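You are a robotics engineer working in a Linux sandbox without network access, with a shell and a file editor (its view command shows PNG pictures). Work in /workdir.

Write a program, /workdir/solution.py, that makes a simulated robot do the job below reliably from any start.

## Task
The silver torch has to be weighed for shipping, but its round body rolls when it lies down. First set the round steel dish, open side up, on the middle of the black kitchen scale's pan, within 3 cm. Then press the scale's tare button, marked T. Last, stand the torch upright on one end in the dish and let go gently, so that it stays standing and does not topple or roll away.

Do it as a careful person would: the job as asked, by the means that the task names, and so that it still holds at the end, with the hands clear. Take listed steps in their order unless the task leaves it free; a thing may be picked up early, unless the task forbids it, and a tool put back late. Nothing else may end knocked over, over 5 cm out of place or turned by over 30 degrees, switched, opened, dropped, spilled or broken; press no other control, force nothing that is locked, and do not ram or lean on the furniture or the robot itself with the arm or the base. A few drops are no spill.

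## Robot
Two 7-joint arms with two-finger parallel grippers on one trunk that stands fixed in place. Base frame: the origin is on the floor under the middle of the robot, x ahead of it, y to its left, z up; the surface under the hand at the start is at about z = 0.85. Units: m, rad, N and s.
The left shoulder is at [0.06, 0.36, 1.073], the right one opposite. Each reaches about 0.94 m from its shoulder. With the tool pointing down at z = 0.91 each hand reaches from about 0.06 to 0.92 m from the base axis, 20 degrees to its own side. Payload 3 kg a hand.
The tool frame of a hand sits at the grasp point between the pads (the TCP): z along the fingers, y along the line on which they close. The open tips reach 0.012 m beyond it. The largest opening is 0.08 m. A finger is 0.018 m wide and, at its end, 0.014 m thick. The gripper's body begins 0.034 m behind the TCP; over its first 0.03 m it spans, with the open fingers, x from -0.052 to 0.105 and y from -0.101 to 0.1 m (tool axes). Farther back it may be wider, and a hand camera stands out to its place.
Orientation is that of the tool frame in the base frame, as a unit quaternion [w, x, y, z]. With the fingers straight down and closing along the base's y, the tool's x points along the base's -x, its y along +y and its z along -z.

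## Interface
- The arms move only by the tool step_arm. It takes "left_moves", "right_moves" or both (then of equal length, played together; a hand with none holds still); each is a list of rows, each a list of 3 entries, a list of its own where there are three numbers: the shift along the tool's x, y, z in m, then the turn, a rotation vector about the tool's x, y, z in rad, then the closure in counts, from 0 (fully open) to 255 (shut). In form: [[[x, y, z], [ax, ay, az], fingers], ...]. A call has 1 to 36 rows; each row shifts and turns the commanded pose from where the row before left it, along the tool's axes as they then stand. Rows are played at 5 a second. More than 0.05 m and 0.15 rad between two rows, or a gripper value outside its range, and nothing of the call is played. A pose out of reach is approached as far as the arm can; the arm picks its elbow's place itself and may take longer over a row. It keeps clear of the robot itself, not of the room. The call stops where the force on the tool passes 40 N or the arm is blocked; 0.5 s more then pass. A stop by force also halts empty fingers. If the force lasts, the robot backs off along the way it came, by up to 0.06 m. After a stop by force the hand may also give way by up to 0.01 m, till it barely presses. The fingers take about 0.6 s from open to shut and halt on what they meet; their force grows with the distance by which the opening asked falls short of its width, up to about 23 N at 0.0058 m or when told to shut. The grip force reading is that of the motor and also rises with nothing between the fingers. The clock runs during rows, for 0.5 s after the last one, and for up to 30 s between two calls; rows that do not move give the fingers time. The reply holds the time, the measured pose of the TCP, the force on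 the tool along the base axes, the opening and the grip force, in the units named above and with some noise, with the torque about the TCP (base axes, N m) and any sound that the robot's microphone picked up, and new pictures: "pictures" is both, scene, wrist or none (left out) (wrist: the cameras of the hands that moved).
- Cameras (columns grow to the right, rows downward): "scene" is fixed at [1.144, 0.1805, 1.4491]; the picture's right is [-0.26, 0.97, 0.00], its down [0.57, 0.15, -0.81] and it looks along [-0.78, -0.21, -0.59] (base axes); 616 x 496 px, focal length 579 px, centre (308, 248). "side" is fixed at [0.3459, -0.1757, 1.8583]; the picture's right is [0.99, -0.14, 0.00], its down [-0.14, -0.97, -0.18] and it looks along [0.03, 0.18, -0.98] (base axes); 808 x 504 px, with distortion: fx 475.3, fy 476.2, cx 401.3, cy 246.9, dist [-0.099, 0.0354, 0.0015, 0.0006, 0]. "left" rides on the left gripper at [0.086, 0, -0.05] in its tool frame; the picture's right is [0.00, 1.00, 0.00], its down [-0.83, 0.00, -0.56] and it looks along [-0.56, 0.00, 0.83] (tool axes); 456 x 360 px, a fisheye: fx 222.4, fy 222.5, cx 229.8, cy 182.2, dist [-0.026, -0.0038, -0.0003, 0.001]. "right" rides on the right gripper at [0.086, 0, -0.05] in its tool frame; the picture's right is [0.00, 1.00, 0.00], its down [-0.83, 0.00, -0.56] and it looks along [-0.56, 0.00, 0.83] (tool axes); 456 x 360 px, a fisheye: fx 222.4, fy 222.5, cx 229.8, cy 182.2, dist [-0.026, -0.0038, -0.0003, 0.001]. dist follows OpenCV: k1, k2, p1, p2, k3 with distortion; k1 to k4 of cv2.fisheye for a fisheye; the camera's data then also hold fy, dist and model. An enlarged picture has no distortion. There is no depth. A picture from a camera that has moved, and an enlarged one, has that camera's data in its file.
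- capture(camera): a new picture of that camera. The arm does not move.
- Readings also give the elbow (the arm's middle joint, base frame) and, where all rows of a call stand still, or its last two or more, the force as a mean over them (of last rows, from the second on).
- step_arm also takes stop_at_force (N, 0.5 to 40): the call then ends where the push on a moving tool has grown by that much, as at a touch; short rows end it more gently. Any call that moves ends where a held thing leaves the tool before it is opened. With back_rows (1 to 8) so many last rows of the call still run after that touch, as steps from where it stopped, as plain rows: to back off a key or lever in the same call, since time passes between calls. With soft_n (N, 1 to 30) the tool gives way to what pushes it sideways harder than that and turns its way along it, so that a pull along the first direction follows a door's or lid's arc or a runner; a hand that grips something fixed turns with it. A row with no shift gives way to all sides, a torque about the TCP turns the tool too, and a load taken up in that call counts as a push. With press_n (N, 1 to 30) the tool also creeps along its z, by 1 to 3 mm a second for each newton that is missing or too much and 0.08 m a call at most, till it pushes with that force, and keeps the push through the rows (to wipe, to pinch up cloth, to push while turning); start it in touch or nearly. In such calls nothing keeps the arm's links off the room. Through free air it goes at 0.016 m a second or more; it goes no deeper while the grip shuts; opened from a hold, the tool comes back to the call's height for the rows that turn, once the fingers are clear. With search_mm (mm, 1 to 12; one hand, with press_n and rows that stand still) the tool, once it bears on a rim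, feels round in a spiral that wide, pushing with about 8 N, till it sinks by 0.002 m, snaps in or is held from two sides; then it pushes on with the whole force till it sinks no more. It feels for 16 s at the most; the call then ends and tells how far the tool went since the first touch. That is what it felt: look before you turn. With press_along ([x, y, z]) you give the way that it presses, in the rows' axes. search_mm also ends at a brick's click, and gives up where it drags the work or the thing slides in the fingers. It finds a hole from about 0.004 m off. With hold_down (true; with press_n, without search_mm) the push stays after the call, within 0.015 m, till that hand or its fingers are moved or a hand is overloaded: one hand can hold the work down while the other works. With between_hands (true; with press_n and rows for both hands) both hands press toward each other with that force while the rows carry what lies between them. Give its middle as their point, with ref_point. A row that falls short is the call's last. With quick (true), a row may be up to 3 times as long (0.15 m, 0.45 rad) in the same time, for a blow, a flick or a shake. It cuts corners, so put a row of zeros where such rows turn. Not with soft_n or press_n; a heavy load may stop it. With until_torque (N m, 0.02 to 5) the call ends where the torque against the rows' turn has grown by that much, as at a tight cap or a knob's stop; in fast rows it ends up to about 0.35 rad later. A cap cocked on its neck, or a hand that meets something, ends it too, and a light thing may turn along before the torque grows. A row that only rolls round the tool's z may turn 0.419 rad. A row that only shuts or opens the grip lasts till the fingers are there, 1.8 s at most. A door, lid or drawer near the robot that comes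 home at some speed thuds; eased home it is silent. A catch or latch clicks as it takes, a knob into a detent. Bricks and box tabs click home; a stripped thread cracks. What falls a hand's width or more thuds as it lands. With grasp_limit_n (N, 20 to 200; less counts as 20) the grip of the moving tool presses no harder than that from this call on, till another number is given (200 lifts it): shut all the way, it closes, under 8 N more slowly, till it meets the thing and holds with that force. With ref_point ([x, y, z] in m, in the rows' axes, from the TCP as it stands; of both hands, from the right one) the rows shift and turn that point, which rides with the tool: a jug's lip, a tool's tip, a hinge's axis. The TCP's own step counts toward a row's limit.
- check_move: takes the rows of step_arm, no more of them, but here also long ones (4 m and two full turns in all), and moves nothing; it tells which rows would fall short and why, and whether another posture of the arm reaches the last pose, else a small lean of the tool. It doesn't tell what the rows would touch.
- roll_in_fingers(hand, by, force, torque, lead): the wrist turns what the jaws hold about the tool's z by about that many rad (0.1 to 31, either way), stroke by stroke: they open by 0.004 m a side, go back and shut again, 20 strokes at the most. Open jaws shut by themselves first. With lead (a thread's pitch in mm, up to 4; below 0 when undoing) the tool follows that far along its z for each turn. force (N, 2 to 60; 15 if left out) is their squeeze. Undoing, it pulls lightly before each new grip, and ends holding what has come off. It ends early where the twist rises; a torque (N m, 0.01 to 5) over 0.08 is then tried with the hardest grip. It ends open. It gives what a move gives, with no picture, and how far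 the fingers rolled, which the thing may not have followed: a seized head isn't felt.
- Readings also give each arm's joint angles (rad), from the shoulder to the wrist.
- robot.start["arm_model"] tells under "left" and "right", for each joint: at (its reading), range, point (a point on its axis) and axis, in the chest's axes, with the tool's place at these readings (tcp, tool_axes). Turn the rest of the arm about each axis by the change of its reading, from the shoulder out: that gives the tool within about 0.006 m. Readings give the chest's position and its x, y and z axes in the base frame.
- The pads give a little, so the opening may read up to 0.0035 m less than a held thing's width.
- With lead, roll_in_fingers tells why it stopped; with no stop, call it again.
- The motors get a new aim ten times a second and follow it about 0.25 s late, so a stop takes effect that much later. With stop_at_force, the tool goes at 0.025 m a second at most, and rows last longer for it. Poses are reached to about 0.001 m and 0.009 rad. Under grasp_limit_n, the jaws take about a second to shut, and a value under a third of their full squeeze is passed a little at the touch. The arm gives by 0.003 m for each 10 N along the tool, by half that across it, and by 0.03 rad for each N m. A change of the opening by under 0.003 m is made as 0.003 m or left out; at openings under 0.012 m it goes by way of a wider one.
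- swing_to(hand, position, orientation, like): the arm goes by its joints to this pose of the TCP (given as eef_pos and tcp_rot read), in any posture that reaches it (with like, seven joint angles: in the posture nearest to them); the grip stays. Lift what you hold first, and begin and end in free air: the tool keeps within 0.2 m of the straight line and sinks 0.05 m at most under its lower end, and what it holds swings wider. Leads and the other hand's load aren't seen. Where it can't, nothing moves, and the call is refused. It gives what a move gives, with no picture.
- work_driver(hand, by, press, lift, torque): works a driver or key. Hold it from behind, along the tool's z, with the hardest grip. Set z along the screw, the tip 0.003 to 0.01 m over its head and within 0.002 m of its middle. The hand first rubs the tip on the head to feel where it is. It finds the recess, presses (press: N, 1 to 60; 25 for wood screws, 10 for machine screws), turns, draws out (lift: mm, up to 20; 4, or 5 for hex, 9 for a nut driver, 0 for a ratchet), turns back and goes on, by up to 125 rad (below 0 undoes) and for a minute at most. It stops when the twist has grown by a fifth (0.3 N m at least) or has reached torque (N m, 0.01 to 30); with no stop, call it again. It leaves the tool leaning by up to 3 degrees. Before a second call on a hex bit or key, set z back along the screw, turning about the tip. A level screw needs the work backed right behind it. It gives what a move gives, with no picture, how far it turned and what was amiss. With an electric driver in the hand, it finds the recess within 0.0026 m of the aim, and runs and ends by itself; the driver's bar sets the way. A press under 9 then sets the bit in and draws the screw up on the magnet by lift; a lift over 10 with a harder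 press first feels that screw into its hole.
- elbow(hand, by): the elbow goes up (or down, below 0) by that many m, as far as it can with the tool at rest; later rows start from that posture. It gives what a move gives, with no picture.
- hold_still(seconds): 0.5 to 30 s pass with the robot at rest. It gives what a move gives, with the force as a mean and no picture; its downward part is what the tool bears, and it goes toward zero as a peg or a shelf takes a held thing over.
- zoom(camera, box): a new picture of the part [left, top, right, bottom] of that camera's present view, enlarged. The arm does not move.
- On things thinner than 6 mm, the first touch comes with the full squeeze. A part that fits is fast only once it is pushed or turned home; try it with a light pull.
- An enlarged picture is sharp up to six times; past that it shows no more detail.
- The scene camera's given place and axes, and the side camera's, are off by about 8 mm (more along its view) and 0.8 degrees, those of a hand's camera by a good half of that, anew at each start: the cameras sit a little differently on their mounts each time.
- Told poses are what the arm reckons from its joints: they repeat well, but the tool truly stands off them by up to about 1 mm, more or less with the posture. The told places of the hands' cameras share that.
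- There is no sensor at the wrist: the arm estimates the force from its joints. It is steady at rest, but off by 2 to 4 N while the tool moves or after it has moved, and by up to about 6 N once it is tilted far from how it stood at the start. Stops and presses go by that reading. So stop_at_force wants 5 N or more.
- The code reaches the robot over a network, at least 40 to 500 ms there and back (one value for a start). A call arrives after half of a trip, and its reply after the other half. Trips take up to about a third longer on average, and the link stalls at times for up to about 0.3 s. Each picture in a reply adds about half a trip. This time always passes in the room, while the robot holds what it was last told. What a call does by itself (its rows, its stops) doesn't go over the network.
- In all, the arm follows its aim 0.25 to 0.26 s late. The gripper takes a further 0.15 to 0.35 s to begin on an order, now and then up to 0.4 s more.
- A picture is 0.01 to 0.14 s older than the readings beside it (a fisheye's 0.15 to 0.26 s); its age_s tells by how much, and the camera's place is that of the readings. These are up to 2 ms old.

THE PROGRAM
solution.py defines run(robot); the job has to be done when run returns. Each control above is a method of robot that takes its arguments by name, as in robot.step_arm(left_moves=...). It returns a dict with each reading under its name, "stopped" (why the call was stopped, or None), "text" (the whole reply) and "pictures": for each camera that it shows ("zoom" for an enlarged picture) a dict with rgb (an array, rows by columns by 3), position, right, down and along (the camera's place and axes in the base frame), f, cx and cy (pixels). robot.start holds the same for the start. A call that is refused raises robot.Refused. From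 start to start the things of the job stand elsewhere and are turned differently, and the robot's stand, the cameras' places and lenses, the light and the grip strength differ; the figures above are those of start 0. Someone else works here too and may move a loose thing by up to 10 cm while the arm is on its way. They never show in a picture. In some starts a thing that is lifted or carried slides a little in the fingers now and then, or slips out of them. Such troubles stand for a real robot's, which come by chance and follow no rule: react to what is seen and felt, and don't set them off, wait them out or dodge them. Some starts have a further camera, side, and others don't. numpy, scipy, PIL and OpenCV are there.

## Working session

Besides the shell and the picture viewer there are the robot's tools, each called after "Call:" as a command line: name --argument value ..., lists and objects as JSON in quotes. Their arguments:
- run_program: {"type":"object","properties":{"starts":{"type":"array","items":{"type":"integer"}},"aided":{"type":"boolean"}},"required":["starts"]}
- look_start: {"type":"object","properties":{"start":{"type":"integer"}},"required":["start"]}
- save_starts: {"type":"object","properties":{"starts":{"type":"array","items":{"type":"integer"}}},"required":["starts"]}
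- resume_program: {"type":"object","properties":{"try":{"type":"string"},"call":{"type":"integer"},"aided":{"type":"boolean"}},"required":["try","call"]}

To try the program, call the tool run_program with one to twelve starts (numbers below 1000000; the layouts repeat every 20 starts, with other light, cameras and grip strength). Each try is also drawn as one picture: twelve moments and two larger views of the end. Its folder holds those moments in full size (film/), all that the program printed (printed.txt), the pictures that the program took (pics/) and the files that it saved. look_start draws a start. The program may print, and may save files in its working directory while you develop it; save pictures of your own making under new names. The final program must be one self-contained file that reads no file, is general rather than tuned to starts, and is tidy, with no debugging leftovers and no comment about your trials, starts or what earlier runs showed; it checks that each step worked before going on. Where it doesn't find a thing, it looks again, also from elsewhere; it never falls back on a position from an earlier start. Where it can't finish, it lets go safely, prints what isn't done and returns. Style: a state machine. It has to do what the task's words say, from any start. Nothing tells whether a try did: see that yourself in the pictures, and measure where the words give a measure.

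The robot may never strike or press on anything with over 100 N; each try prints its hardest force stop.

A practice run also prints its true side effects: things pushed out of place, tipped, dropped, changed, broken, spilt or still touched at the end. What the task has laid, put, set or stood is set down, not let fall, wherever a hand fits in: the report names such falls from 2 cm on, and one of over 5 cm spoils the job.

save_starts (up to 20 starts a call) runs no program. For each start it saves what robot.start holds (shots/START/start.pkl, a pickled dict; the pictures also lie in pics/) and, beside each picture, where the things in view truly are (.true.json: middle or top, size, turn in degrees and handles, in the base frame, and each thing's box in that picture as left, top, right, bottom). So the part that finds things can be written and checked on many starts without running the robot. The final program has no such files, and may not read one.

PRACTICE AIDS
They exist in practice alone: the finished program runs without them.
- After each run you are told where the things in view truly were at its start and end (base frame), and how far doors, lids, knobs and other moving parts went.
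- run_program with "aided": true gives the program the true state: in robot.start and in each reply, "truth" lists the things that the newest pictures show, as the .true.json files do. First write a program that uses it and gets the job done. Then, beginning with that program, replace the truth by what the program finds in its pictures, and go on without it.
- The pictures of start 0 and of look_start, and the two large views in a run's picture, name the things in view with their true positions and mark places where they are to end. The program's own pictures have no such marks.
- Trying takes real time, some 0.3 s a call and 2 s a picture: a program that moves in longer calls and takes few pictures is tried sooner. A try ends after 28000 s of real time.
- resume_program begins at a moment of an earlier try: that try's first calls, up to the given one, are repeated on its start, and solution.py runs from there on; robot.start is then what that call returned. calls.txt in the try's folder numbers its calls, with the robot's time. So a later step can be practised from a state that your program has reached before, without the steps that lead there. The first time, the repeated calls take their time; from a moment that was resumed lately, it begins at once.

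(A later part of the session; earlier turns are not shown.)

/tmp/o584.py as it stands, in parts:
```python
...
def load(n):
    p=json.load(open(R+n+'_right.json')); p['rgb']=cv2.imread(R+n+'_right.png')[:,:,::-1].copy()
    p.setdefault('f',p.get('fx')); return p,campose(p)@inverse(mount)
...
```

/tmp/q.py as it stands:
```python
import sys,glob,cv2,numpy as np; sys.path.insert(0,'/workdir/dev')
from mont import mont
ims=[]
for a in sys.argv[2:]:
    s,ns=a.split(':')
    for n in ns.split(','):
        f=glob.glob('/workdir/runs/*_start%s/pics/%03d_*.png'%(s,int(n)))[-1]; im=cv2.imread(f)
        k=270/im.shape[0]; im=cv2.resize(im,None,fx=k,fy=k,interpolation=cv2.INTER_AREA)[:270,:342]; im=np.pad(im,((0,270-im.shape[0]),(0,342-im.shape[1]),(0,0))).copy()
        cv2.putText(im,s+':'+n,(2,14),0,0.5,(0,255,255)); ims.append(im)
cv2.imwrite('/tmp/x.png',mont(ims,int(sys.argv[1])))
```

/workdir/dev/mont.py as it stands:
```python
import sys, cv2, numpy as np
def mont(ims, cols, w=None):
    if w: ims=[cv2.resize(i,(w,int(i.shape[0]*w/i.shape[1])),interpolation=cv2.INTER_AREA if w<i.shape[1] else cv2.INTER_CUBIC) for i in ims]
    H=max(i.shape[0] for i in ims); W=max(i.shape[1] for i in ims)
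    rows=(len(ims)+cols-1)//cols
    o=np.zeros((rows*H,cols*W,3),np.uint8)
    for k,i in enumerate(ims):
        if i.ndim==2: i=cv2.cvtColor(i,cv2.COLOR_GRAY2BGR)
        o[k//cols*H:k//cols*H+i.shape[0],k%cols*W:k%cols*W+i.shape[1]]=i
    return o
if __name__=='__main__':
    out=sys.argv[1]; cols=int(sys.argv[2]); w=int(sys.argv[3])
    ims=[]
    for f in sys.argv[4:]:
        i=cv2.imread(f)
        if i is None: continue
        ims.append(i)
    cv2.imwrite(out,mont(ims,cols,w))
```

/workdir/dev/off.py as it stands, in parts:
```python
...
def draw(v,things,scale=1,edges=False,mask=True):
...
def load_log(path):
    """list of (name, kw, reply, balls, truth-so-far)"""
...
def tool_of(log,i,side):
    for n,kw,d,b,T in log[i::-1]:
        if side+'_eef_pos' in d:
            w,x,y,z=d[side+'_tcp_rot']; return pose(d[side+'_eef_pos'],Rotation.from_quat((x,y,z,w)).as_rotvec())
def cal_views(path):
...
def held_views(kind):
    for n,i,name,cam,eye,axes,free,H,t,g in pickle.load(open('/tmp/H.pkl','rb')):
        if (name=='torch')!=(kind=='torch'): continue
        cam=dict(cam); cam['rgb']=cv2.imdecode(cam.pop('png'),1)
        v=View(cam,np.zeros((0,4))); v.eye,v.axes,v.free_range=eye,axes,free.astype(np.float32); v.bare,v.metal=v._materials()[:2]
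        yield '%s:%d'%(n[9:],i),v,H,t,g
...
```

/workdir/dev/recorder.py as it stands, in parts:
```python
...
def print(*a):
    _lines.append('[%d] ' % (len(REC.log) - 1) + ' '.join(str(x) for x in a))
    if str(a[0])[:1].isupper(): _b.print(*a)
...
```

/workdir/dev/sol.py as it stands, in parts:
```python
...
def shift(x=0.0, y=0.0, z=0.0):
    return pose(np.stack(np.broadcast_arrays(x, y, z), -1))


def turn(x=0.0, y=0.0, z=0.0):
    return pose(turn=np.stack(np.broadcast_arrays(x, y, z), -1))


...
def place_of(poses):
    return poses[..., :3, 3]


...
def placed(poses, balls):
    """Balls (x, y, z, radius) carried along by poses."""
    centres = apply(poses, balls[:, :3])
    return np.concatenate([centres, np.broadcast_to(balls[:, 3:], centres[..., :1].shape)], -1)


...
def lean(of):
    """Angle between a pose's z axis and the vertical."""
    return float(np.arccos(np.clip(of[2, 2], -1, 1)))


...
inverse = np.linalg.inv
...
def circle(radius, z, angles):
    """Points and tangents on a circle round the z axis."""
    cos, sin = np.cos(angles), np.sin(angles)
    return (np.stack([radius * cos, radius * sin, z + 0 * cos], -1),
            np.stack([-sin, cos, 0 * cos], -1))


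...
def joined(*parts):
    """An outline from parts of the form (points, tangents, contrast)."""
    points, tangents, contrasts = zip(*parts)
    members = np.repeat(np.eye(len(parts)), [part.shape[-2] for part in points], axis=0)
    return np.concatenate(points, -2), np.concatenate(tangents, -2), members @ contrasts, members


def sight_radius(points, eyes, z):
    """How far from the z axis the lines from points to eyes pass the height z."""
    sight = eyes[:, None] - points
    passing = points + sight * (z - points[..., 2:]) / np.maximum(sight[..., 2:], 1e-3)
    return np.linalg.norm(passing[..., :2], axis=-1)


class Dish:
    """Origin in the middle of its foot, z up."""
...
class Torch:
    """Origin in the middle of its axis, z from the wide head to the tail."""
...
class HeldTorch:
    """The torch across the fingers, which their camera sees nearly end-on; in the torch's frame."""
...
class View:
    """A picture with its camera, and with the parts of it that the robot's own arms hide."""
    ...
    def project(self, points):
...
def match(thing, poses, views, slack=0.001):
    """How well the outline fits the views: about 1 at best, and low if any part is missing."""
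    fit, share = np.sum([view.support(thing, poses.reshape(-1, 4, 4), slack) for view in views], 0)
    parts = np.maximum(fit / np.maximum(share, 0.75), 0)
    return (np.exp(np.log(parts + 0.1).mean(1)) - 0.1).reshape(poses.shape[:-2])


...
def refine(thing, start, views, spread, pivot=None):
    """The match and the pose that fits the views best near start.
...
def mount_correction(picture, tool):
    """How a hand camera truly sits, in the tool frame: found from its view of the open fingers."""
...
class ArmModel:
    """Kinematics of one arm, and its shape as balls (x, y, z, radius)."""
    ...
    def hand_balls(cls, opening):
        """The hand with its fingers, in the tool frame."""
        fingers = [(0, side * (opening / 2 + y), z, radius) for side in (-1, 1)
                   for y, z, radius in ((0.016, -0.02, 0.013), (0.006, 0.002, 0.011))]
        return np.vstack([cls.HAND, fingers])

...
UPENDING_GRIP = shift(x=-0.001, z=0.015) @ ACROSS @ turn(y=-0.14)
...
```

View /tmp/x.png

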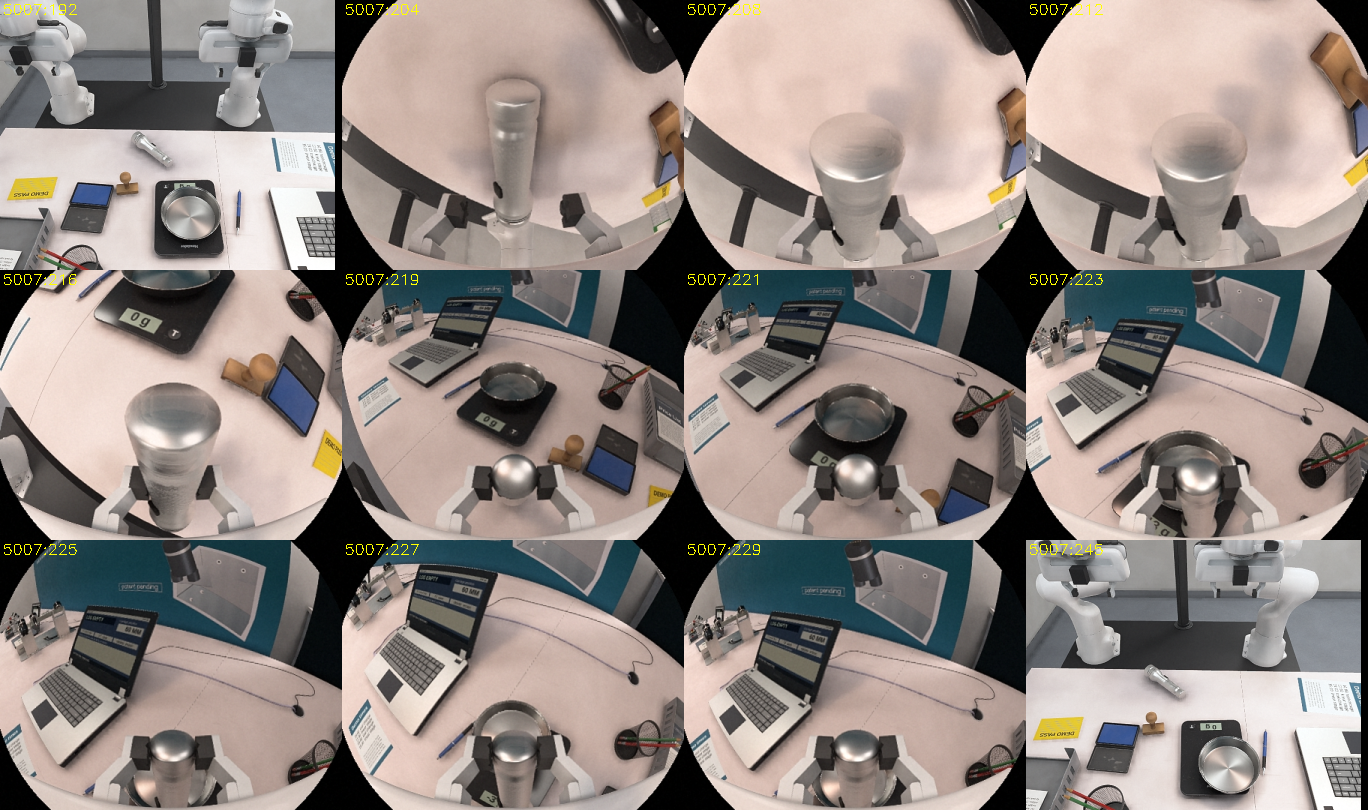

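```bash
cd /workdir; cat runs/027_start5007/pics/219_left.json; echo; cat runs/027_start5007/pics/000_left.json; echo; cat dev/off.py; cat /tmp/p.py; cat /tmp/sub.py
```

```text
{"position": [0.3599, -0.0265, 1.1232], "right": [0.5376, -0.8425, 0.0333], "down": [-0.5791, -0.3977, -0.7117], "along": [0.6129, 0.3633, -0.7017], "f": 222.4, "cx": 229.8, "cy": 182.2, "fy": 222.5, "dist": [-0.026, -0.0038, -0.0003, 0.001], "model": "fisheye", "age_s": 0.205}
{"position": [0.3879, 0.2574, 1.1664], "right": [0.0005, 1.0, 0.0007], "down": [0.8265, -0.0008, 0.5628], "along": [0.5628, 0.0003, -0.8265], "f": 222.4, "cx": 229.8, "cy": 182.2, "fy": 222.5, "dist": [-0.026, -0.0038, -0.0003, 0.001], "model": "fisheye", "age_s": 0.201}
import sys, pickle, time; sys.path.insert(0,'/workdir/dev')
from sol import *; from summ import truth; from mont import mont
np.set_printoptions(precision=3,suppress=True,linewidth=160)
def views_of(d,start=None):
    start=start or d
    balls=np.vstack([ArmModel(start,s).balls(np.array([d[s+'_joint angles']]),d[s+'_width'])[0] for s in('left','right')])
    return {k:View(p,balls) for k,p in d['pictures'].items()}
def true_poses(T):
    o={}
    if 'steel parts dish' in T: o[Dish]=shift(*T['steel parts dish']['centre'][:2],T['steel parts dish']['centre'][2]-0.021)
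    if 'kitchen scale pan' in T: o[Scale]=shift(*T['kitchen scale pan']['top'][:2],TABLE)@turn(z=np.radians(T['kitchen scale pan']['yaw']+90))
    if 'torch' in T: o[Torch]=shift(*T['torch']['centre'][:2],TABLE)@turn(z=np.radians(T['torch']['yaw']+180))@Torch.LYING
    return o
def draw(v,things,scale=1,edges=False,mask=True):
    im=v.rgb.copy()
    if mask: im[v.free_range<5]=(im[v.free_range<5]*[0.6,0.6,1]).astype(np.uint8)
    if edges: im[np.hypot(v.edges[...,0],v.edges[...,1])>0.3]=(0,200,0)
    im=cv2.resize(im,None,fx=scale,fy=scale,interpolation=cv2.INTER_CUBIC)
    for th,p in things:
        pts,t,c,_,w=th.outline(apply(inverse(p),v.eye[None])); w=np.broadcast_to(w,(1,len(c)))
        for q,ww in zip(v.project(apply(p,pts.reshape(-1,3))),w[0]):
            if ww: cv2.circle(im,tuple(np.rint((q+.5)*scale-.5).astype(int)),1,(255,0,0),-1)
    return im[:,:,::-1]
def load_log(path):
    """list of (name, kw, reply, balls, truth-so-far)"""
    log=pickle.load(open(path+'/log.pkl','rb')); start=log[0][2]; st={}; T={}; out=[]
    M={s:ArmModel(start,s) for s in('left','right')}
    for n,kw,d in log:
        for p in (d.get('pictures') or {}).values():
            if 'png' in p: p['rgb']=cv2.imdecode(p.pop('png'),1)
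        st.update({k:v for k,v in d.items() if k.startswith(('left_','right_'))})
        T=dict(T); T.update({t['name']:t for t in d.get('truth',[])})
        balls=np.vstack([M[s].balls(np.array([st[s+'_joint angles']]),st[s+'_width'])[0] for s in M])
        out.append((n,kw,d,balls,T))
    return out
def pics_of(path):
    return [(i,k,View(p,b),T) for i,(n,kw,d,b,T) in enumerate(load_log(path)) for k,p in (d.get('pictures') or {}).items()]
def tool_of(log,i,side):
    for n,kw,d,b,T in log[i::-1]:
        if side+'_eef_pos' in d:
            w,x,y,z=d[side+'_tcp_rot']; return pose(d[side+'_eef_pos'],Rotation.from_quat((x,y,z,w)).as_rotvec())
def cal_views(path):
    log=load_log(path); C={}; out=[]
    for i,(nm,kw,d,b,T) in enumerate(log):
        for k,p in (d.get('pictures') or {}).items():
            cam=kw.get('camera') if k=='zoom' else k
            if cam in('left','right'):
                H=tool_of(log,i,cam)
                if cam not in C: C[cam]=mount_correction(p,H)[1]
                out.append((i,k,View(p,b,H@C[cam]@inverse(H)),T))
    return out
def dataset():
    for n,vs,tp in pickle.load(open('/tmp/D.pkl','rb')):
        out=[]
        for cam,eye,axes,free in vs:
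            v=View(cam,np.zeros((0,4))); v.eye,v.axes,v.free_range=eye,axes,free; v.bare,v.metal=v._materials()[:2]; out.append(v)
        yield n,out,{k:tp[k.NAME] for k in (Dish,Scale,Torch) if k.NAME in tp}
def torch_truth(t):
    "exact pose from yaw and tilt; tilt is the head's dip below level, from the pose at rest"
    return shift(*t['centre'])@turn(z=np.radians(t['yaw']+180))@turn(y=np.radians(abs(92.3-t['tilt'])))
def all_views(pat='*',keep=None):
    import glob,os
    for f in sorted(glob.glob('/tmp/V/%s.pkl'%pat)):
        for i,k,cam,eye,axes,free,tp in pickle.load(open(f,'rb')):
            name='%s:%d'%(os.path.basename(f)[:-4],i)
            if keep and not keep(name,k,eye,tp): continue
            cam=dict(cam); cam['rgb']=cv2.imdecode(cam.pop('png'),1)
            v=View(cam,np.zeros((0,4))); v.eye,v.axes,v.free_range=eye,axes,free.astype(np.float32); v.bare,v.metal=v._materials()[:2]
            yield name,k,v,{t:tp[t.NAME] for t in (Dish,Scale,Torch) if t.NAME in tp}
def visible(v,th,p):
    P=apply(p,th.BALLS[:,:3])[None]; return v.sees(P,v.project(P)).mean()
def held_views(kind):
    for n,i,name,cam,eye,axes,free,H,t,g in pickle.load(open('/tmp/H.pkl','rb')):
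        if (name=='torch')!=(kind=='torch'): continue
        cam=dict(cam); cam['rgb']=cv2.imdecode(cam.pop('png'),1)
        v=View(cam,np.zeros((0,4))); v.eye,v.axes,v.free_range=eye,axes,free.astype(np.float32); v.bare,v.metal=v._materials()[:2]
        yield '%s:%d'%(n[9:],i),v,H,t,g
def held_truth(H,t):
    "torch pose: axis in the plane across the closing line, leaning as told"
    a=np.radians(t['tilt']-90); fwd=H[:3,2]*[1,1,0]; 
    return shift(*t['centre'])@turn(z=heading(fwd))@turn(y=-a)
def map_runs():
    for n,idx,vs,Ts in pickle.load(open('/tmp/M.pkl','rb')):
        V=[]
        for i,cam,eye,axes,free in vs:
            cam=dict(cam); cam['rgb']=cv2.imdecode(cam.pop('png'),1)
            v=View(cam,np.zeros((0,4))); v.eye,v.axes,v.free_range=eye,axes,free.astype(np.float32); v.bare,v.metal=v._materials()[:2]; V.append((i,v))
        yield n[9:],idx,V,Ts
import sys; sys.path.insert(0,'/workdir/dev')
from off import *
r=glob=None
import glob
r=glob.glob('/workdir/runs/'+sys.argv[1])[0]; want=[int(x) for x in sys.argv[2].split(',')]
log=load_log(r); ims=[]
for i,k,v,T in cal_views(r):
    if i in want:
        side=log[i][1].get('camera',k); H=tool_of(log,i,side)
        t=T.get('torch'); 
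        if t: print(i,k,side,'torch',np.round(t['centre'],3),t['yaw'],t['tilt'],'in hand',apply(inverse(H),np.array([t['centre']]))[0], 'tool',place_of(H), 'zaxis',H[:3,2])
        im=cv2.resize(v.rgb[:,:,::-1],(456,360) if k!='zoom' else (360,360)).copy(); 
        if k=='zoom': im=np.pad(im,((0,0),(48,48),(0,0)))
        cv2.putText(im,str(i),(2,14),0,0.5,(0,255,255)); ims.append(im)
cv2.imwrite('/tmp/x.png',mont(ims,int(sys.argv[3]) if len(sys.argv)>3 else 3))
def sub(f,a,b):
    f='/workdir/dev/src/'+f
    s=open(f).read(); assert a in s,(f,a); open(f,'w').write(s.replace(a,b,1))
def cut(f,a,z,b):
    "replace from a up to (not including) z"
    f='/workdir/dev/src/'+f
    s=open(f).read(); i=s.index(a); j=s.index(z,i) if z else len(s); open(f,'w').write(s[:i]+b+s[j:])
A='a_base.py'; B='b_vision.py'; C='c_arm.py'; D='d_hand.py'; P='e_plan.py'; F='f_sight.py'; G='g_job.py'
```

```bash
cd /workdir; cat > /tmp/u1.py <<'E'
import sys,json,glob; sys.path.insert(0,'/workdir/dev')
from off import *
def pic(run,n):
    f=glob.glob('/workdir/runs/%s/pics/%03d_*.png'%(run,n)); f=[x for x in f if 'left' in x or 'right' in x][0]
    p=json.load(open(f[:-3]+'json')); p['rgb']=cv2.imread(f)[:,:,::-1].copy(); return p
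def cam_pose(p):
    M=np.eye(4); M[:3,:3]=Rotation.from_matrix(np.array([p['right'],p['down'],p['along']]).T).as_matrix(); M[:3,3]=p['position']; return M
def held_view(run,n,width=0.027,first=0):
    p0=pic(run,first) if not isinstance(first,dict) else first
    MOUNT=np.eye(4); MOUNT[:3,:3]=Rotation.from_matrix(np.array([[0,1,0],[-.8265,0,-.5628],[-.5628,0,.8265]]).T).as_matrix(); MOUNT[:3,3]=(0.086,0,-0.05)
    H0=cam_pose(p0)@inverse(MOUNT); C=mount_correction(p0,H0)
    p=pic(run,n); H=cam_pose(p)@inverse(MOUNT)
    return View(p,placed(H,ArmModel.hand_balls(width)),H@C[1]@inverse(H)),H
if __name__=='__main__':
    ims=[]
    for n in (216,219,221,223,225,227):
        v,H=held_view('027_start5007',n,first=5); g=UPENDING_GRIP
        row=[n,round(float(match(HeldTorch,H@inverse(g),[v])),2)]
        for S in (HeldTorch.SLIPS,np.concatenate(turn(y=np.arange(-0.4,0.8,0.025)[:,None])@shift(x=np.arange(-0.072,0.009,0.002)))):
            tools=H@S; tool=tools[match(HeldTorch,tools@inverse(g),[v],0.0015).argmax()]
            sc,seen=refine(HeldTorch,tool@inverse(g),[v],HeldTorch.PLAY,tool)
            row+=[round(sc,2),place_of(inverse(seen)@H),round(lean(seen),2)]
        print(*row); ims.append(draw(v,[(HeldTorch,seen)],2)[300:720,240:680])
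    cv2.imwrite('/tmp/x.png',mont(ims,3))
E
python /tmp/u1.py
```

```text
216 0.81 0.89 [-0.001 -0.001  0.016] 0.76 0.89 [-0.001 -0.001  0.016] 0.76
219 0.21 0.74 [-0.003 -0.     0.005] 0.47 0.74 [-0.003 -0.     0.005] 0.47
221 0.33 0.71 [-0.002 -0.001  0.006] 0.48 0.71 [-0.002 -0.001  0.006] 0.48
223 0.19 0.75 [-0.003 -0.001  0.003] 0.61 0.75 [-0.003 -0.001  0.003] 0.61
225 0.11 0.61 [0.    0.    0.023] 0.54 0.61 [0.    0.    0.023] 0.54
227 0.18 0.62 [ 0.001 -0.     0.031] 0.14 0.62 [ 0.001 -0.     0.031] 0.14
```

View /tmp/x.png

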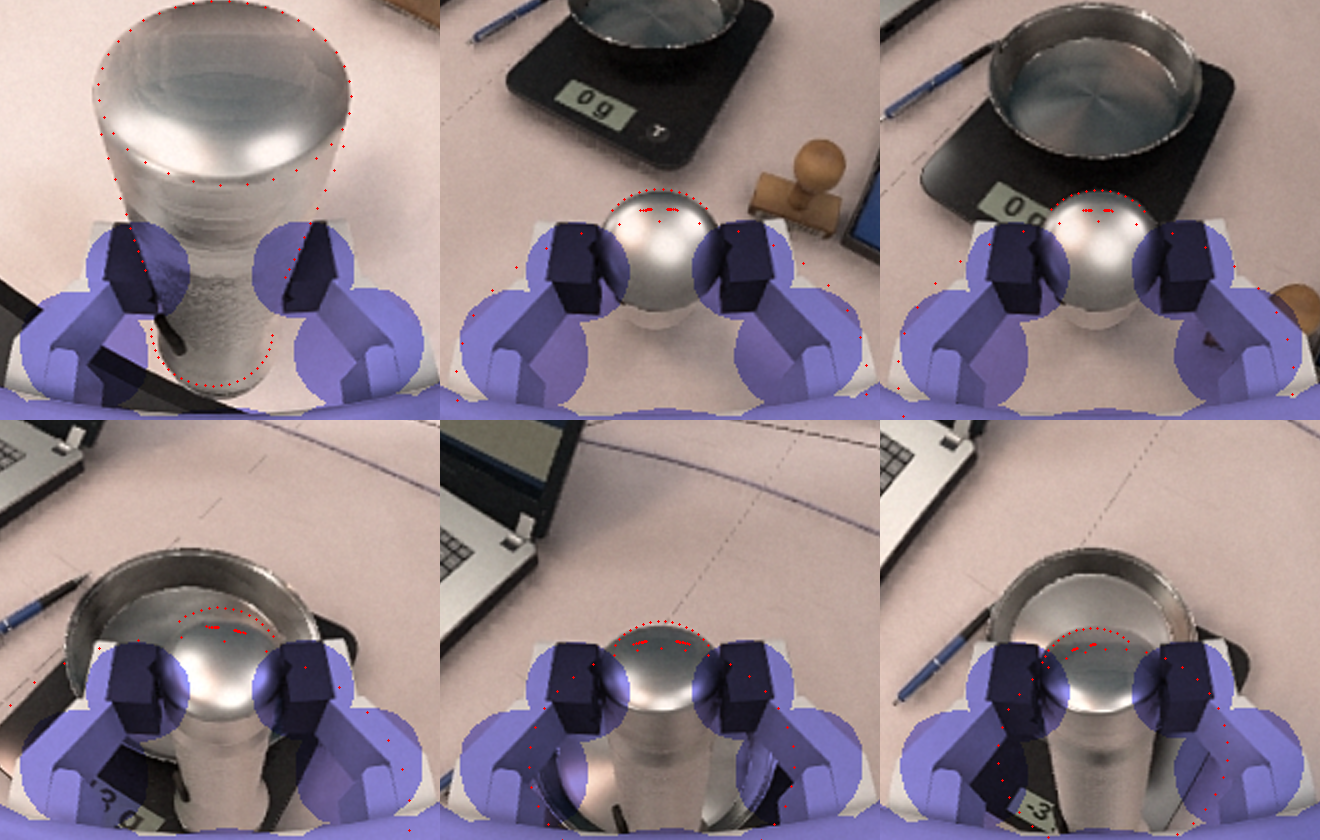

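```bash
cd /workdir; ls -la /tmp/H.pkl; cat /tmp/inj1.py; echo ------; cat /tmp/inj2.py; cat > /tmp/u2.py <<'E'
import sys; sys.path.insert(0,'/tmp')
from u1 import *
class HT(HeldTorch):
    SLIPS=np.concatenate(turn(y=np.arange(-0.4,0.8,0.025)[:,None])@shift(x=np.arange(-0.07,0.009,0.002)))
    @classmethod
    def outline(cls, eyes):
        facing = np.arctan2(eyes[:, 1:2], eyes[:, :1])
        graze = np.arccos(np.minimum(Torch.BARREL / np.hypot(eyes[:, 1:2], eyes[:, :1]), 1))
        barrel = circle(Torch.BARREL, cls.STATIONS, facing + cls.SIDES * graze)[0]
        points, tangents = np.concatenate([circle(cls.CAP, Torch.HALF, facing + Dish.ROUND),
                                           (barrel, np.broadcast_to((0, 0, 1), barrel.shape)),
                                           circle(Torch.HEAD, -0.046, facing + cls.ARC)], 2)
        shown = (points[..., 2] == Torch.HALF) | (sight_radius(points, eyes, Torch.HALF) > Torch.BARREL)
        return *joined((points, tangents, 0)), shown
ims=[]
for n in (216,219,221,223,225,227):
    v,H=held_view('027_start5007',n,first=5); g=UPENDING_GRIP
    tools=H@HT.SLIPS; m=match(HT,tools@inverse(g),[v],0.0015).reshape(48,-1)
    print(n,'best per slide',m.max(0)[::2].round(2)); print('   angle',(-0.4+0.025*m.argmax(0))[::2].round(2))
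    tool=tools[m.argmax()]
    sc,seen=refine(HT,tool@inverse(g),[v],HT.PLAY,tool)
    print('  ',round(sc,2),place_of(inverse(seen)@H),round(lean(seen),2)); ims.append(draw(v,[(HT,seen)],2)[300:720,240:680])
cv2.imwrite('/tmp/x.png',mont(ims,3))
E
python /tmp/u2.py
```

```text
-rw-r--r-- 1 agent agent 73233823 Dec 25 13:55 /tmp/H.pkl

# ---- development only: the dish is set down off the middle first, with the torch stood in it
_pan = Job.pan
_fake = {'on': True}
def pan(self):
    if self.torch_done(): _fake['on'] = False
    return _pan(self) @ shift(x=0.012 * _fake['on'], y=0.03 * _fake['on'])
Job.pan = pan
------

# ---- development only: the torch is first laid against the scale's front wall
_tt = Job.torch_task
_fake = {'n': 0}
def torch_task(self, spot=None):
    if Torch in self.settled: _fake['n'] = 1
    if _fake['n']: return _tt(self, spot)
    start = self.places[Torch]; task = freeing_task(start, pose())
    sign = np.sign((inverse(self.places[Scale]) @ start)[1, 2])
    goal = self.places[Scale] @ shift(x=-0.128 - 0.0225) @ turn(z=np.pi / 2 * sign) @ Torch.LYING
    def family(numbers):
        grips = task.family(numbers)[0]
        return grips, level_carry(start, goal, 0.02, numbers[4:7] * [[1], [1], [0]])
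    return task._replace(goal=goal, family=family)
Job.torch_task = torch_taskTraceback (most recent call last):
  File "/tmp/u2.py", line 18, in <module>
    tools=H@HT.SLIPS; m=match(HT,tools@inverse(g),[v],0.0015).reshape(48,-1)
                        ~~~~~~~~~~~~~~~~~~~~~~~~~~~~~~~~~~~~~~~~~~~~~^^^^^^^
ValueError: cannot reshape array of size 1960 into shape (48,newaxis)
```

View /tmp/x.png

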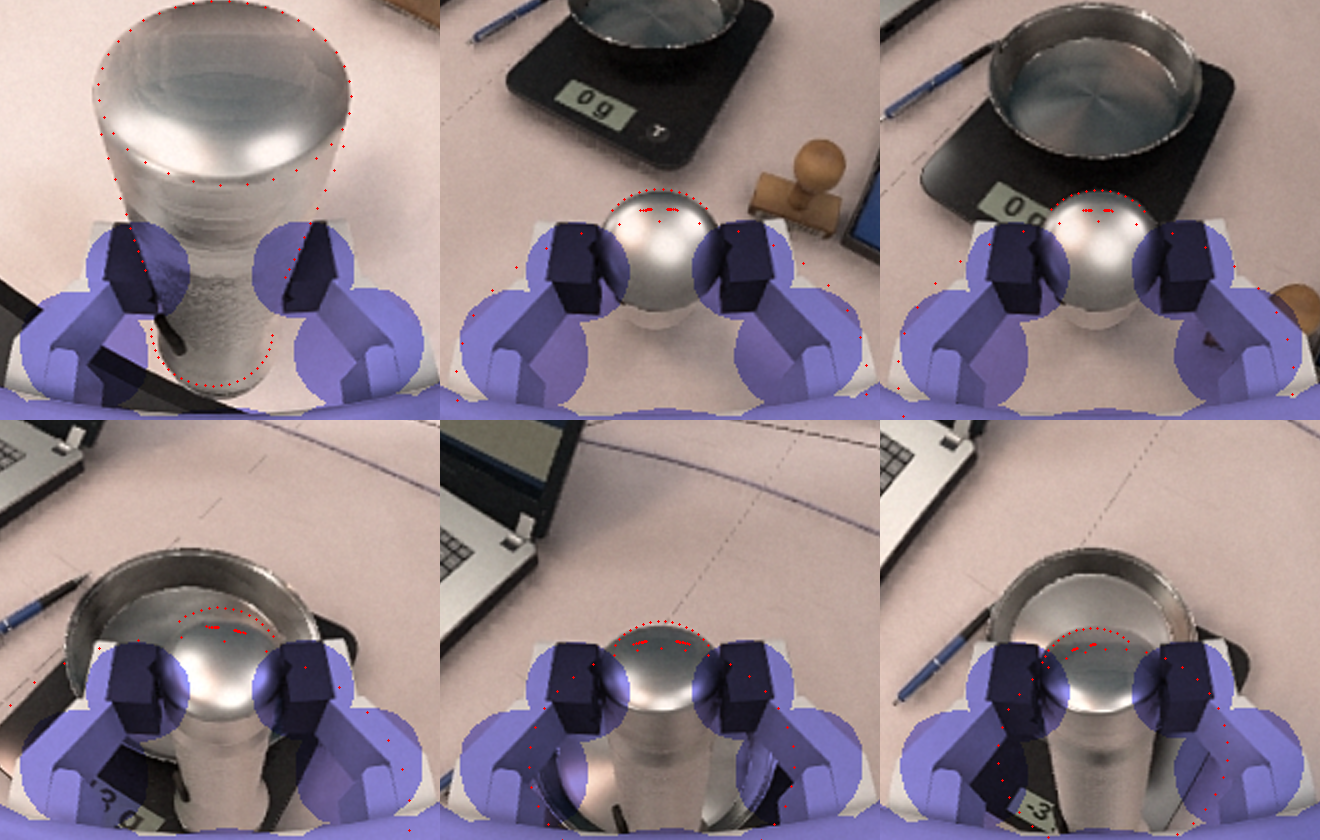

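```bash
cd /workdir; sed -i 's/reshape(48,-1)/reshape(49,-1)/' /tmp/u2.py; python /tmp/u2.py
```

```text
216 best per slide [0.53 0.49 0.48 0.48 0.49 0.51 0.52 0.54 0.54 0.55 0.53 0.57 0.58 0.58 0.63 0.67 0.83 0.9  0.71 0.48]
   angle [ 0.12  0.05  0.05  0.05  0.05  0.05  0.05  0.05  0.05  0.03  0.    0.    0.    0.   -0.03 -0.08 -0.05  0.    0.05  0.  ]
   0.89 [-0.001 -0.001  0.016] 0.76
219 best per slide [0.35 0.35 0.33 0.3  0.32 0.45 0.43 0.3  0.33 0.32 0.3  0.28 0.3  0.33 0.38 0.43 0.47 0.45 0.5  0.53]
   angle [ 0.6   0.6   0.6   0.6  -0.4  -0.32 -0.22  0.6   0.6   0.6   0.18  0.6  -0.35  0.38  0.63  0.48  0.48  0.48  0.5   0.5 ]
   0.74 [-0.003 -0.     0.005] 0.47
221 best per slide [0.33 0.31 0.28 0.27 0.31 0.45 0.43 0.29 0.32 0.32 0.3  0.31 0.51 0.5  0.53 0.57 0.58 0.43 0.5  0.48]
   angle [ 0.6   0.6   0.6   0.6  -0.4  -0.35 -0.25  0.6   0.6   0.58  0.18 -0.4  -0.38 -0.28 -0.22 -0.15 -0.1  -0.03  0.5   0.5 ]
   0.71 [-0.002 -0.001  0.006] 0.48
223 best per slide [0.32 0.33 0.38 0.44 0.54 0.63 0.66 0.63 0.57 0.56 0.56 0.53 0.52 0.59 0.59 0.57 0.58 0.57 0.66 0.52]
   angle [ 0.8   0.    0.    0.   -0.4  -0.03 -0.03  0.   -0.03 -0.05 -0.05 -0.03  0.15  0.22  0.22  0.38  0.35  0.5   0.5   0.5 ]
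   0.22 [-0.007 -0.002  0.073] 0.35
225 best per slide [0.33 0.38 0.37 0.35 0.34 0.38 0.35 0.35 0.38 0.42 0.42 0.42 0.5  0.59 0.64 0.63 0.6  0.55 0.59 0.4 ]
   angle [ 0.55  0.55  0.55  0.55  0.55 -0.4   0.    0.55  0.55  0.55  0.55  0.55  0.45  0.43  0.43  0.48  0.48  0.5   0.5   0.5 ]
   0.56 [ 0.001 -0.     0.032] 0.47
227 best per slide [0.47 0.47 0.53 0.61 0.66 0.67 0.63 0.53 0.55 0.59 0.59 0.56 0.58 0.66 0.57 0.58 0.6  0.59 0.63 0.39]
   angle [-0.03 -0.03 -0.05 -0.2  -0.2  -0.08 -0.03  0.   -0.22 -0.1  -0.08 -0.03  0.48  0.48  0.48  0.48  0.38  0.38  0.5   0.5 ]
   0.62 [ 0.001 -0.     0.028] 0.14
```

View /workdir/runs/027_start4704/film.png

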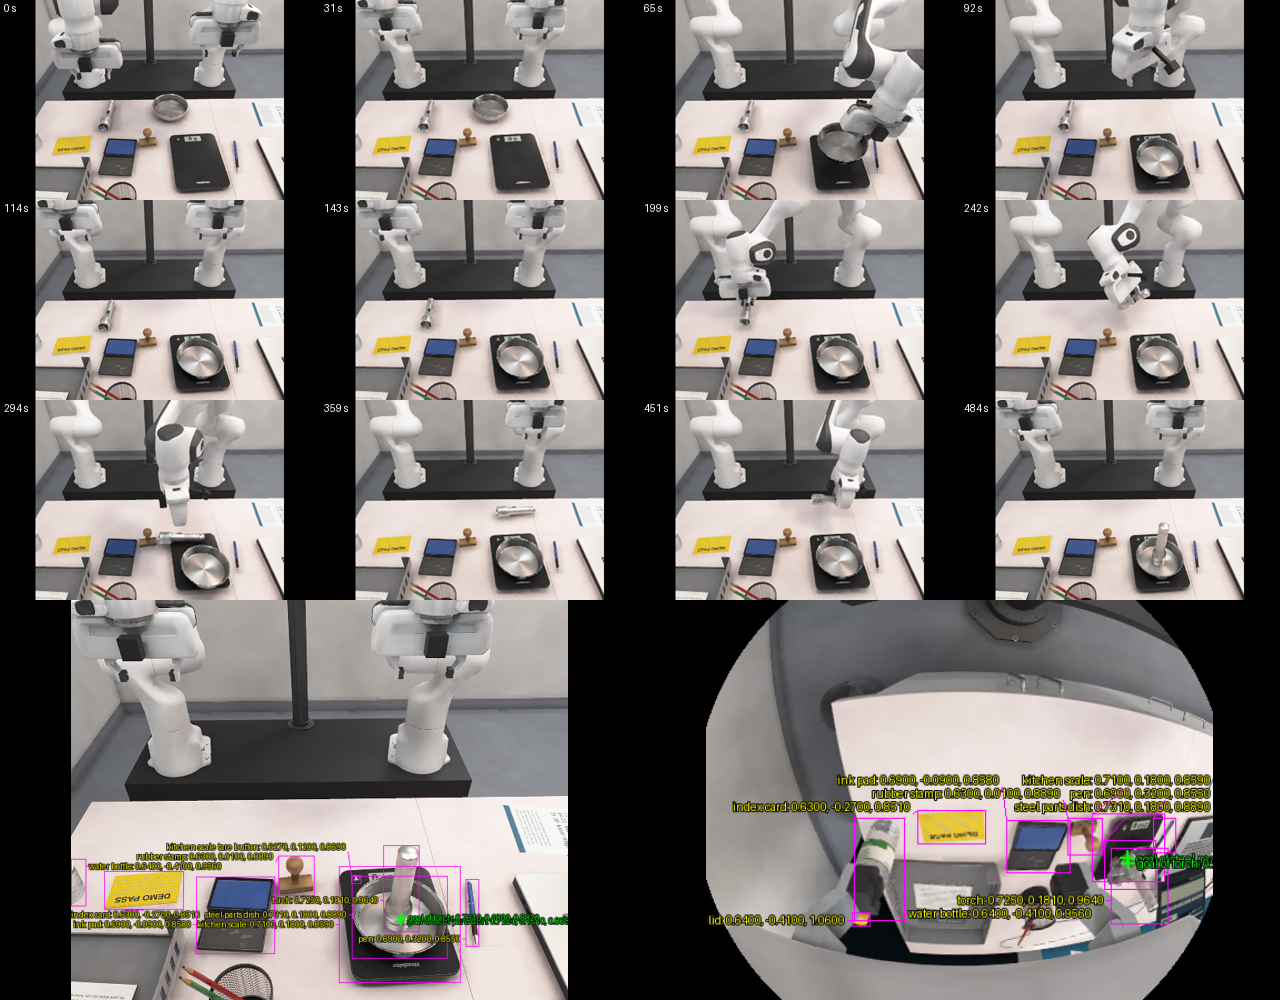

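View /workdir/runs/027_start4603/film.png

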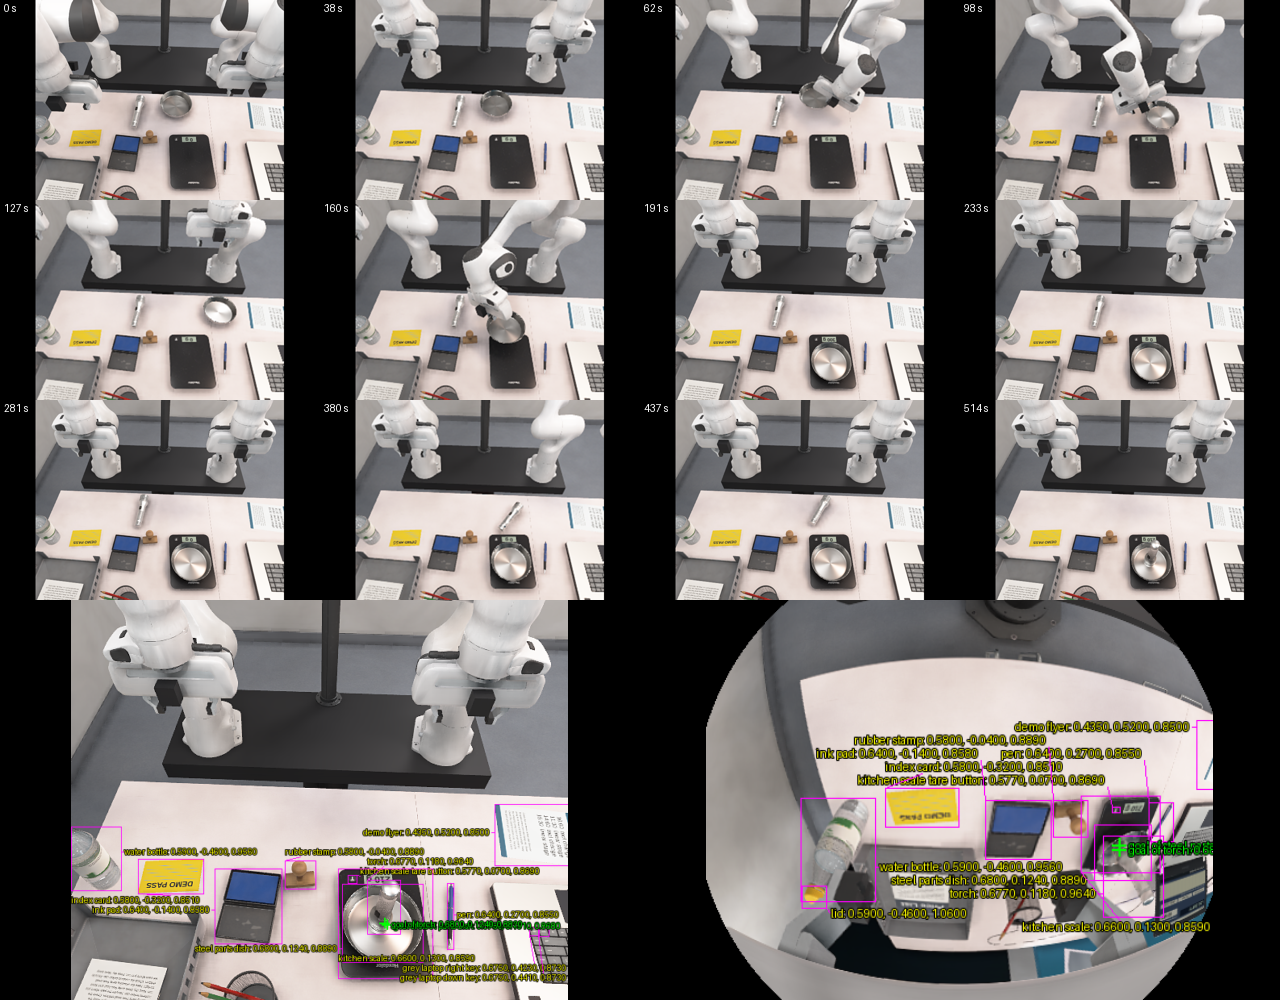

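```bash
cd /workdir; for s in 4704 4603; do echo $s; ls runs/027_start$s/pics | grep png | sed 's/.png//;s/_zoom/z/;s/_left/l/;s/_right/r/;s/_scene/S/' | tr '\n' ' '; echo; done
```

```text
4704
000l 000r 000S 000_side 004l 006r 007S 008z 010z 011z 018l 022l 027l 029l 031l 033l 036l 038l 040l 042l 044l 047l 049l 051l 053l 055l 058l 060l 062l 064l 067l 075l 076r 077S 078z 079z 080z 086l 089l 100l 101r 102S 103z 104z 105z 106z 112r 116r 128l 129r 130S 131z 132z 133z 134z 140r 143r 153l 160l 163l 167l 170l 172l 174l 183l 184r 185S 186z 187z 188z 193l 197l 201l 203l 205l 207l 210l 212l 214l 216l 218l 220l 222l 225l 228l 230l 232l 240l 241r 242S 243z 244z 245z 246z 247z 252l 256l 274l 275r 276S 277z 278z 279z 284l 287l 292l 294l 296l 298l 300l 302l 304l 306l 308l 316l 317r 318S 319z 320z 321z 326l 329l 338l 339r 340S 341z 342z 343z 344z 349l 352l 357l 365l 366r 367S 368z 369z 370z 371z 376l 379l 384l 386l 388l 390l 392l 394l 396l 398l 400l 402l 404l 412l 413r 414S 415z 416z 417z 
4603
000l 000r 000S 000_side 003l 005r 006S 007z 009z 010z 017l 021l 026l 029l 031l 033l 036l 046l 047r 048S 049z 050z 051z 058r 061r 062z 070l 071r 072S 073z 074z 075z 076z 077z 083l 087l 092l 094l 096l 098l 101l 103l 105l 107l 110l 112l 114l 116l 119l 121l 123l 132l 133r 134S 135z 136z 137z 143l 146l 156l 157r 158S 159z 160z 161z 162z 168r 171r 188l 189r 190S 191z 192z 193z 199r 202r 206r 209r 211r 213r 215r 217r 226l 227r 228S 229z 230z 231z 232z 233z 239r 242r 253l 254r 255S 256z 257z 258z 263r 266r 271r 273r 275r 277r 286l 287r 288S 289z 290z 291z 296r 299r 304r 306r 308r 310r 312r 314r 316r 318r 320r 322r 325r 332l 333r 334S 335z 336z 337z 
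```

```bash
cd /workdir; python /tmp/q.py 4 4704:207,210,212,214,216,218,220,222,225,228,230,232
```

```text
(no output)
```

View /tmp/x.png

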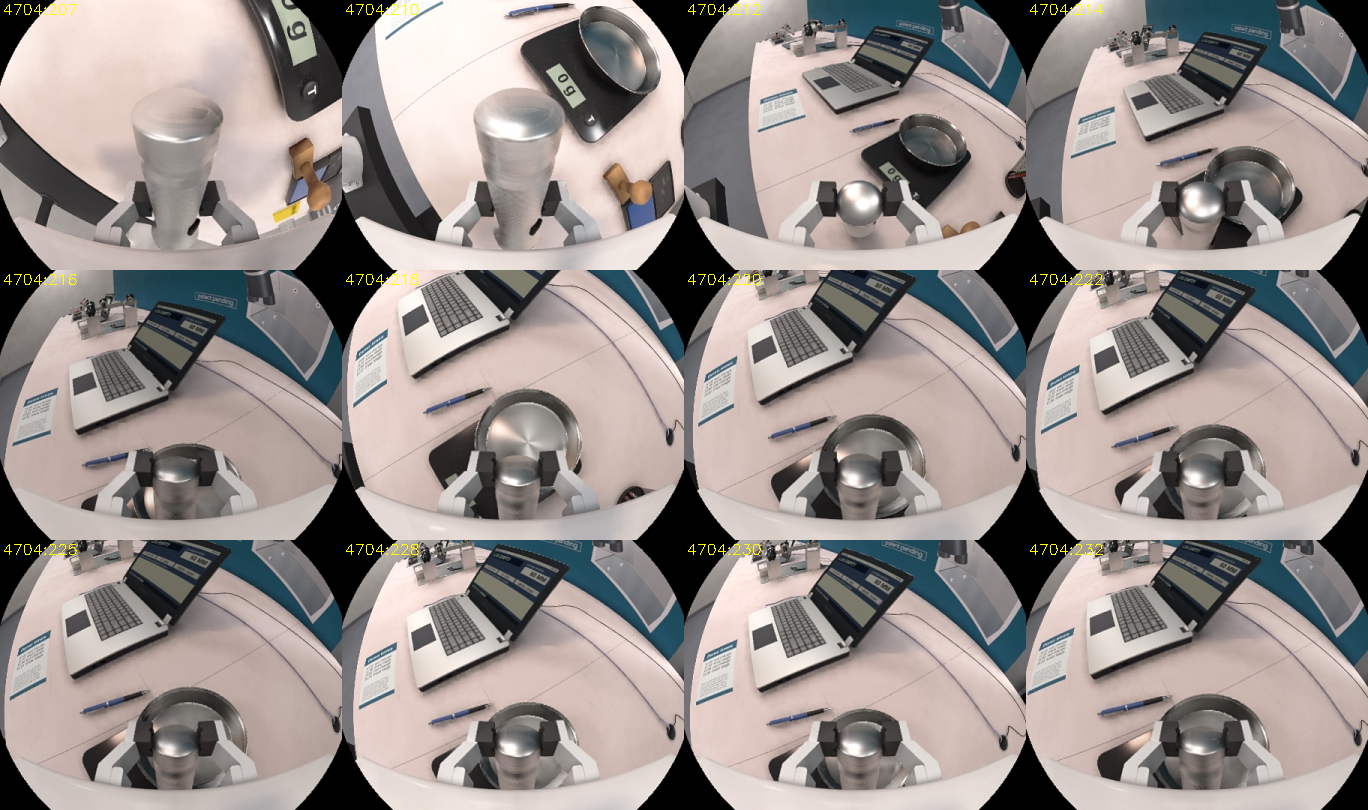

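```bash
cd /workdir; cat > /tmp/u3.py <<'E'
import sys; sys.path.insert(0,'/tmp')
from u1 import *
ims=[]
for run,first,ns in (('027_start5007',5,(216,219,223,227)),('027_start4704',4,(210,212,214,218))):
    for n in ns:
        v,H=held_view(run,n,first=first)
        im=cv2.resize(v.rgb[:,:,::-1],None,fx=3,fy=3,interpolation=cv2.INTER_CUBIC)
        e=cv2.resize(np.uint8(np.hypot(v.edges[...,0],v.edges[...,1])>0.3),None,fx=3,fy=3,interpolation=cv2.INTER_NEAREST)
        e[::3]=0;e[:,::3]=0;e[2::3]=0
        im[e>0]=(0,255,0)
        t=v.project(place_of(H)[None])[0]; cv2.drawMarker(im,tuple((3*t+1).astype(int)),(0,0,255))
        ims.append(im[620:1030,520:860] if n not in(216,210) else im[330:740,520:860])
cv2.imwrite('/tmp/x.png',mont(ims,4))
E
python /tmp/u3.py
```

```text
(no output)
```

View /tmp/x.png

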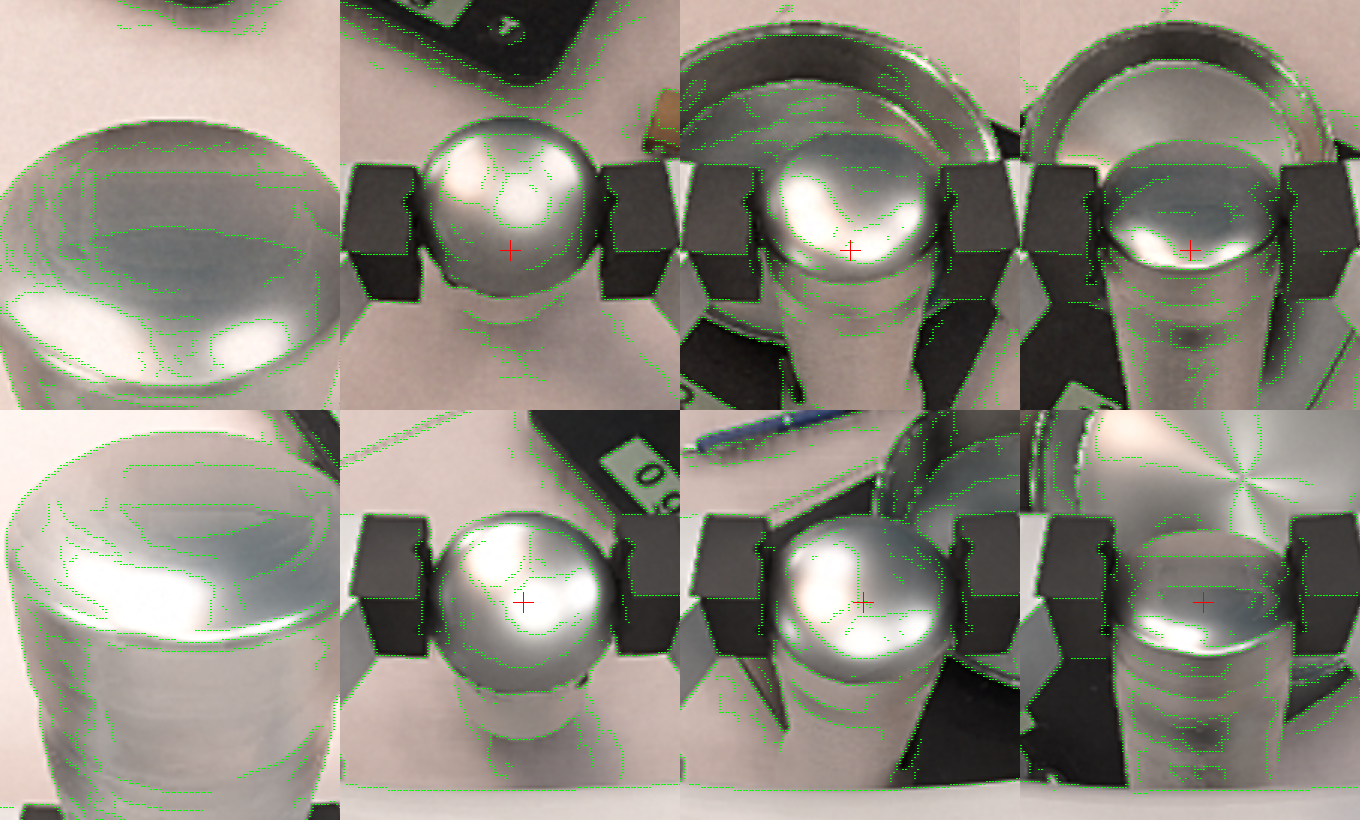

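```bash
cd /workdir; cat > /tmp/u4.py <<'E'
import sys; sys.path.insert(0,'/tmp')
from u1 import *
out=[]
def pack(name,v,H,kind): 
    cam=dict(v.camera); cam['png']=cv2.imencode('.png',cam.pop('rgb'))[1]; out.append((name,kind,cam,v.eye,v.axes,v.free_range.astype(np.float16),H))
for run,first,ns,ok in (('027_start5007',5,(219,221,223,225,227,229),(208,212,216)),('027_start4704',4,(212,214,216,218,220,222,225,228,230,232),(201,205,210))):
    for n in ns+ok: pack('%s:%d'%(run[9:],n),*held_view(run,n,first=first),'tip' if n in ns else 'ok')
import re
for path in sorted(glob.glob('/workdir/runs/026*')):
    idx={int(l.split(']')[0][1:]) for l in open(path+'/detail.txt') if ' held ' in l and abs(float(re.findall(r'\[\s*(\S+)\s+(\S+)',l.split('held')[1])[0][1]))<0.02}
    log=load_log(path)
    for i,k,v,T in cal_views(path):
        if i in idx: pack('%s:%d'%(path[-4:],i),v,tool_of(log,i,k),'ok')
for name,v,H,t,g in held_views('torch'): pack(name,v,H,'old')
pickle.dump(out,open('/tmp/HT.pkl','wb')); print(collections.Counter(o[1] for o in out))
E
python /tmp/u4.py; nproc
```

```text
Counter({'ok': 92, 'old': 67, 'tip': 16})
2
```

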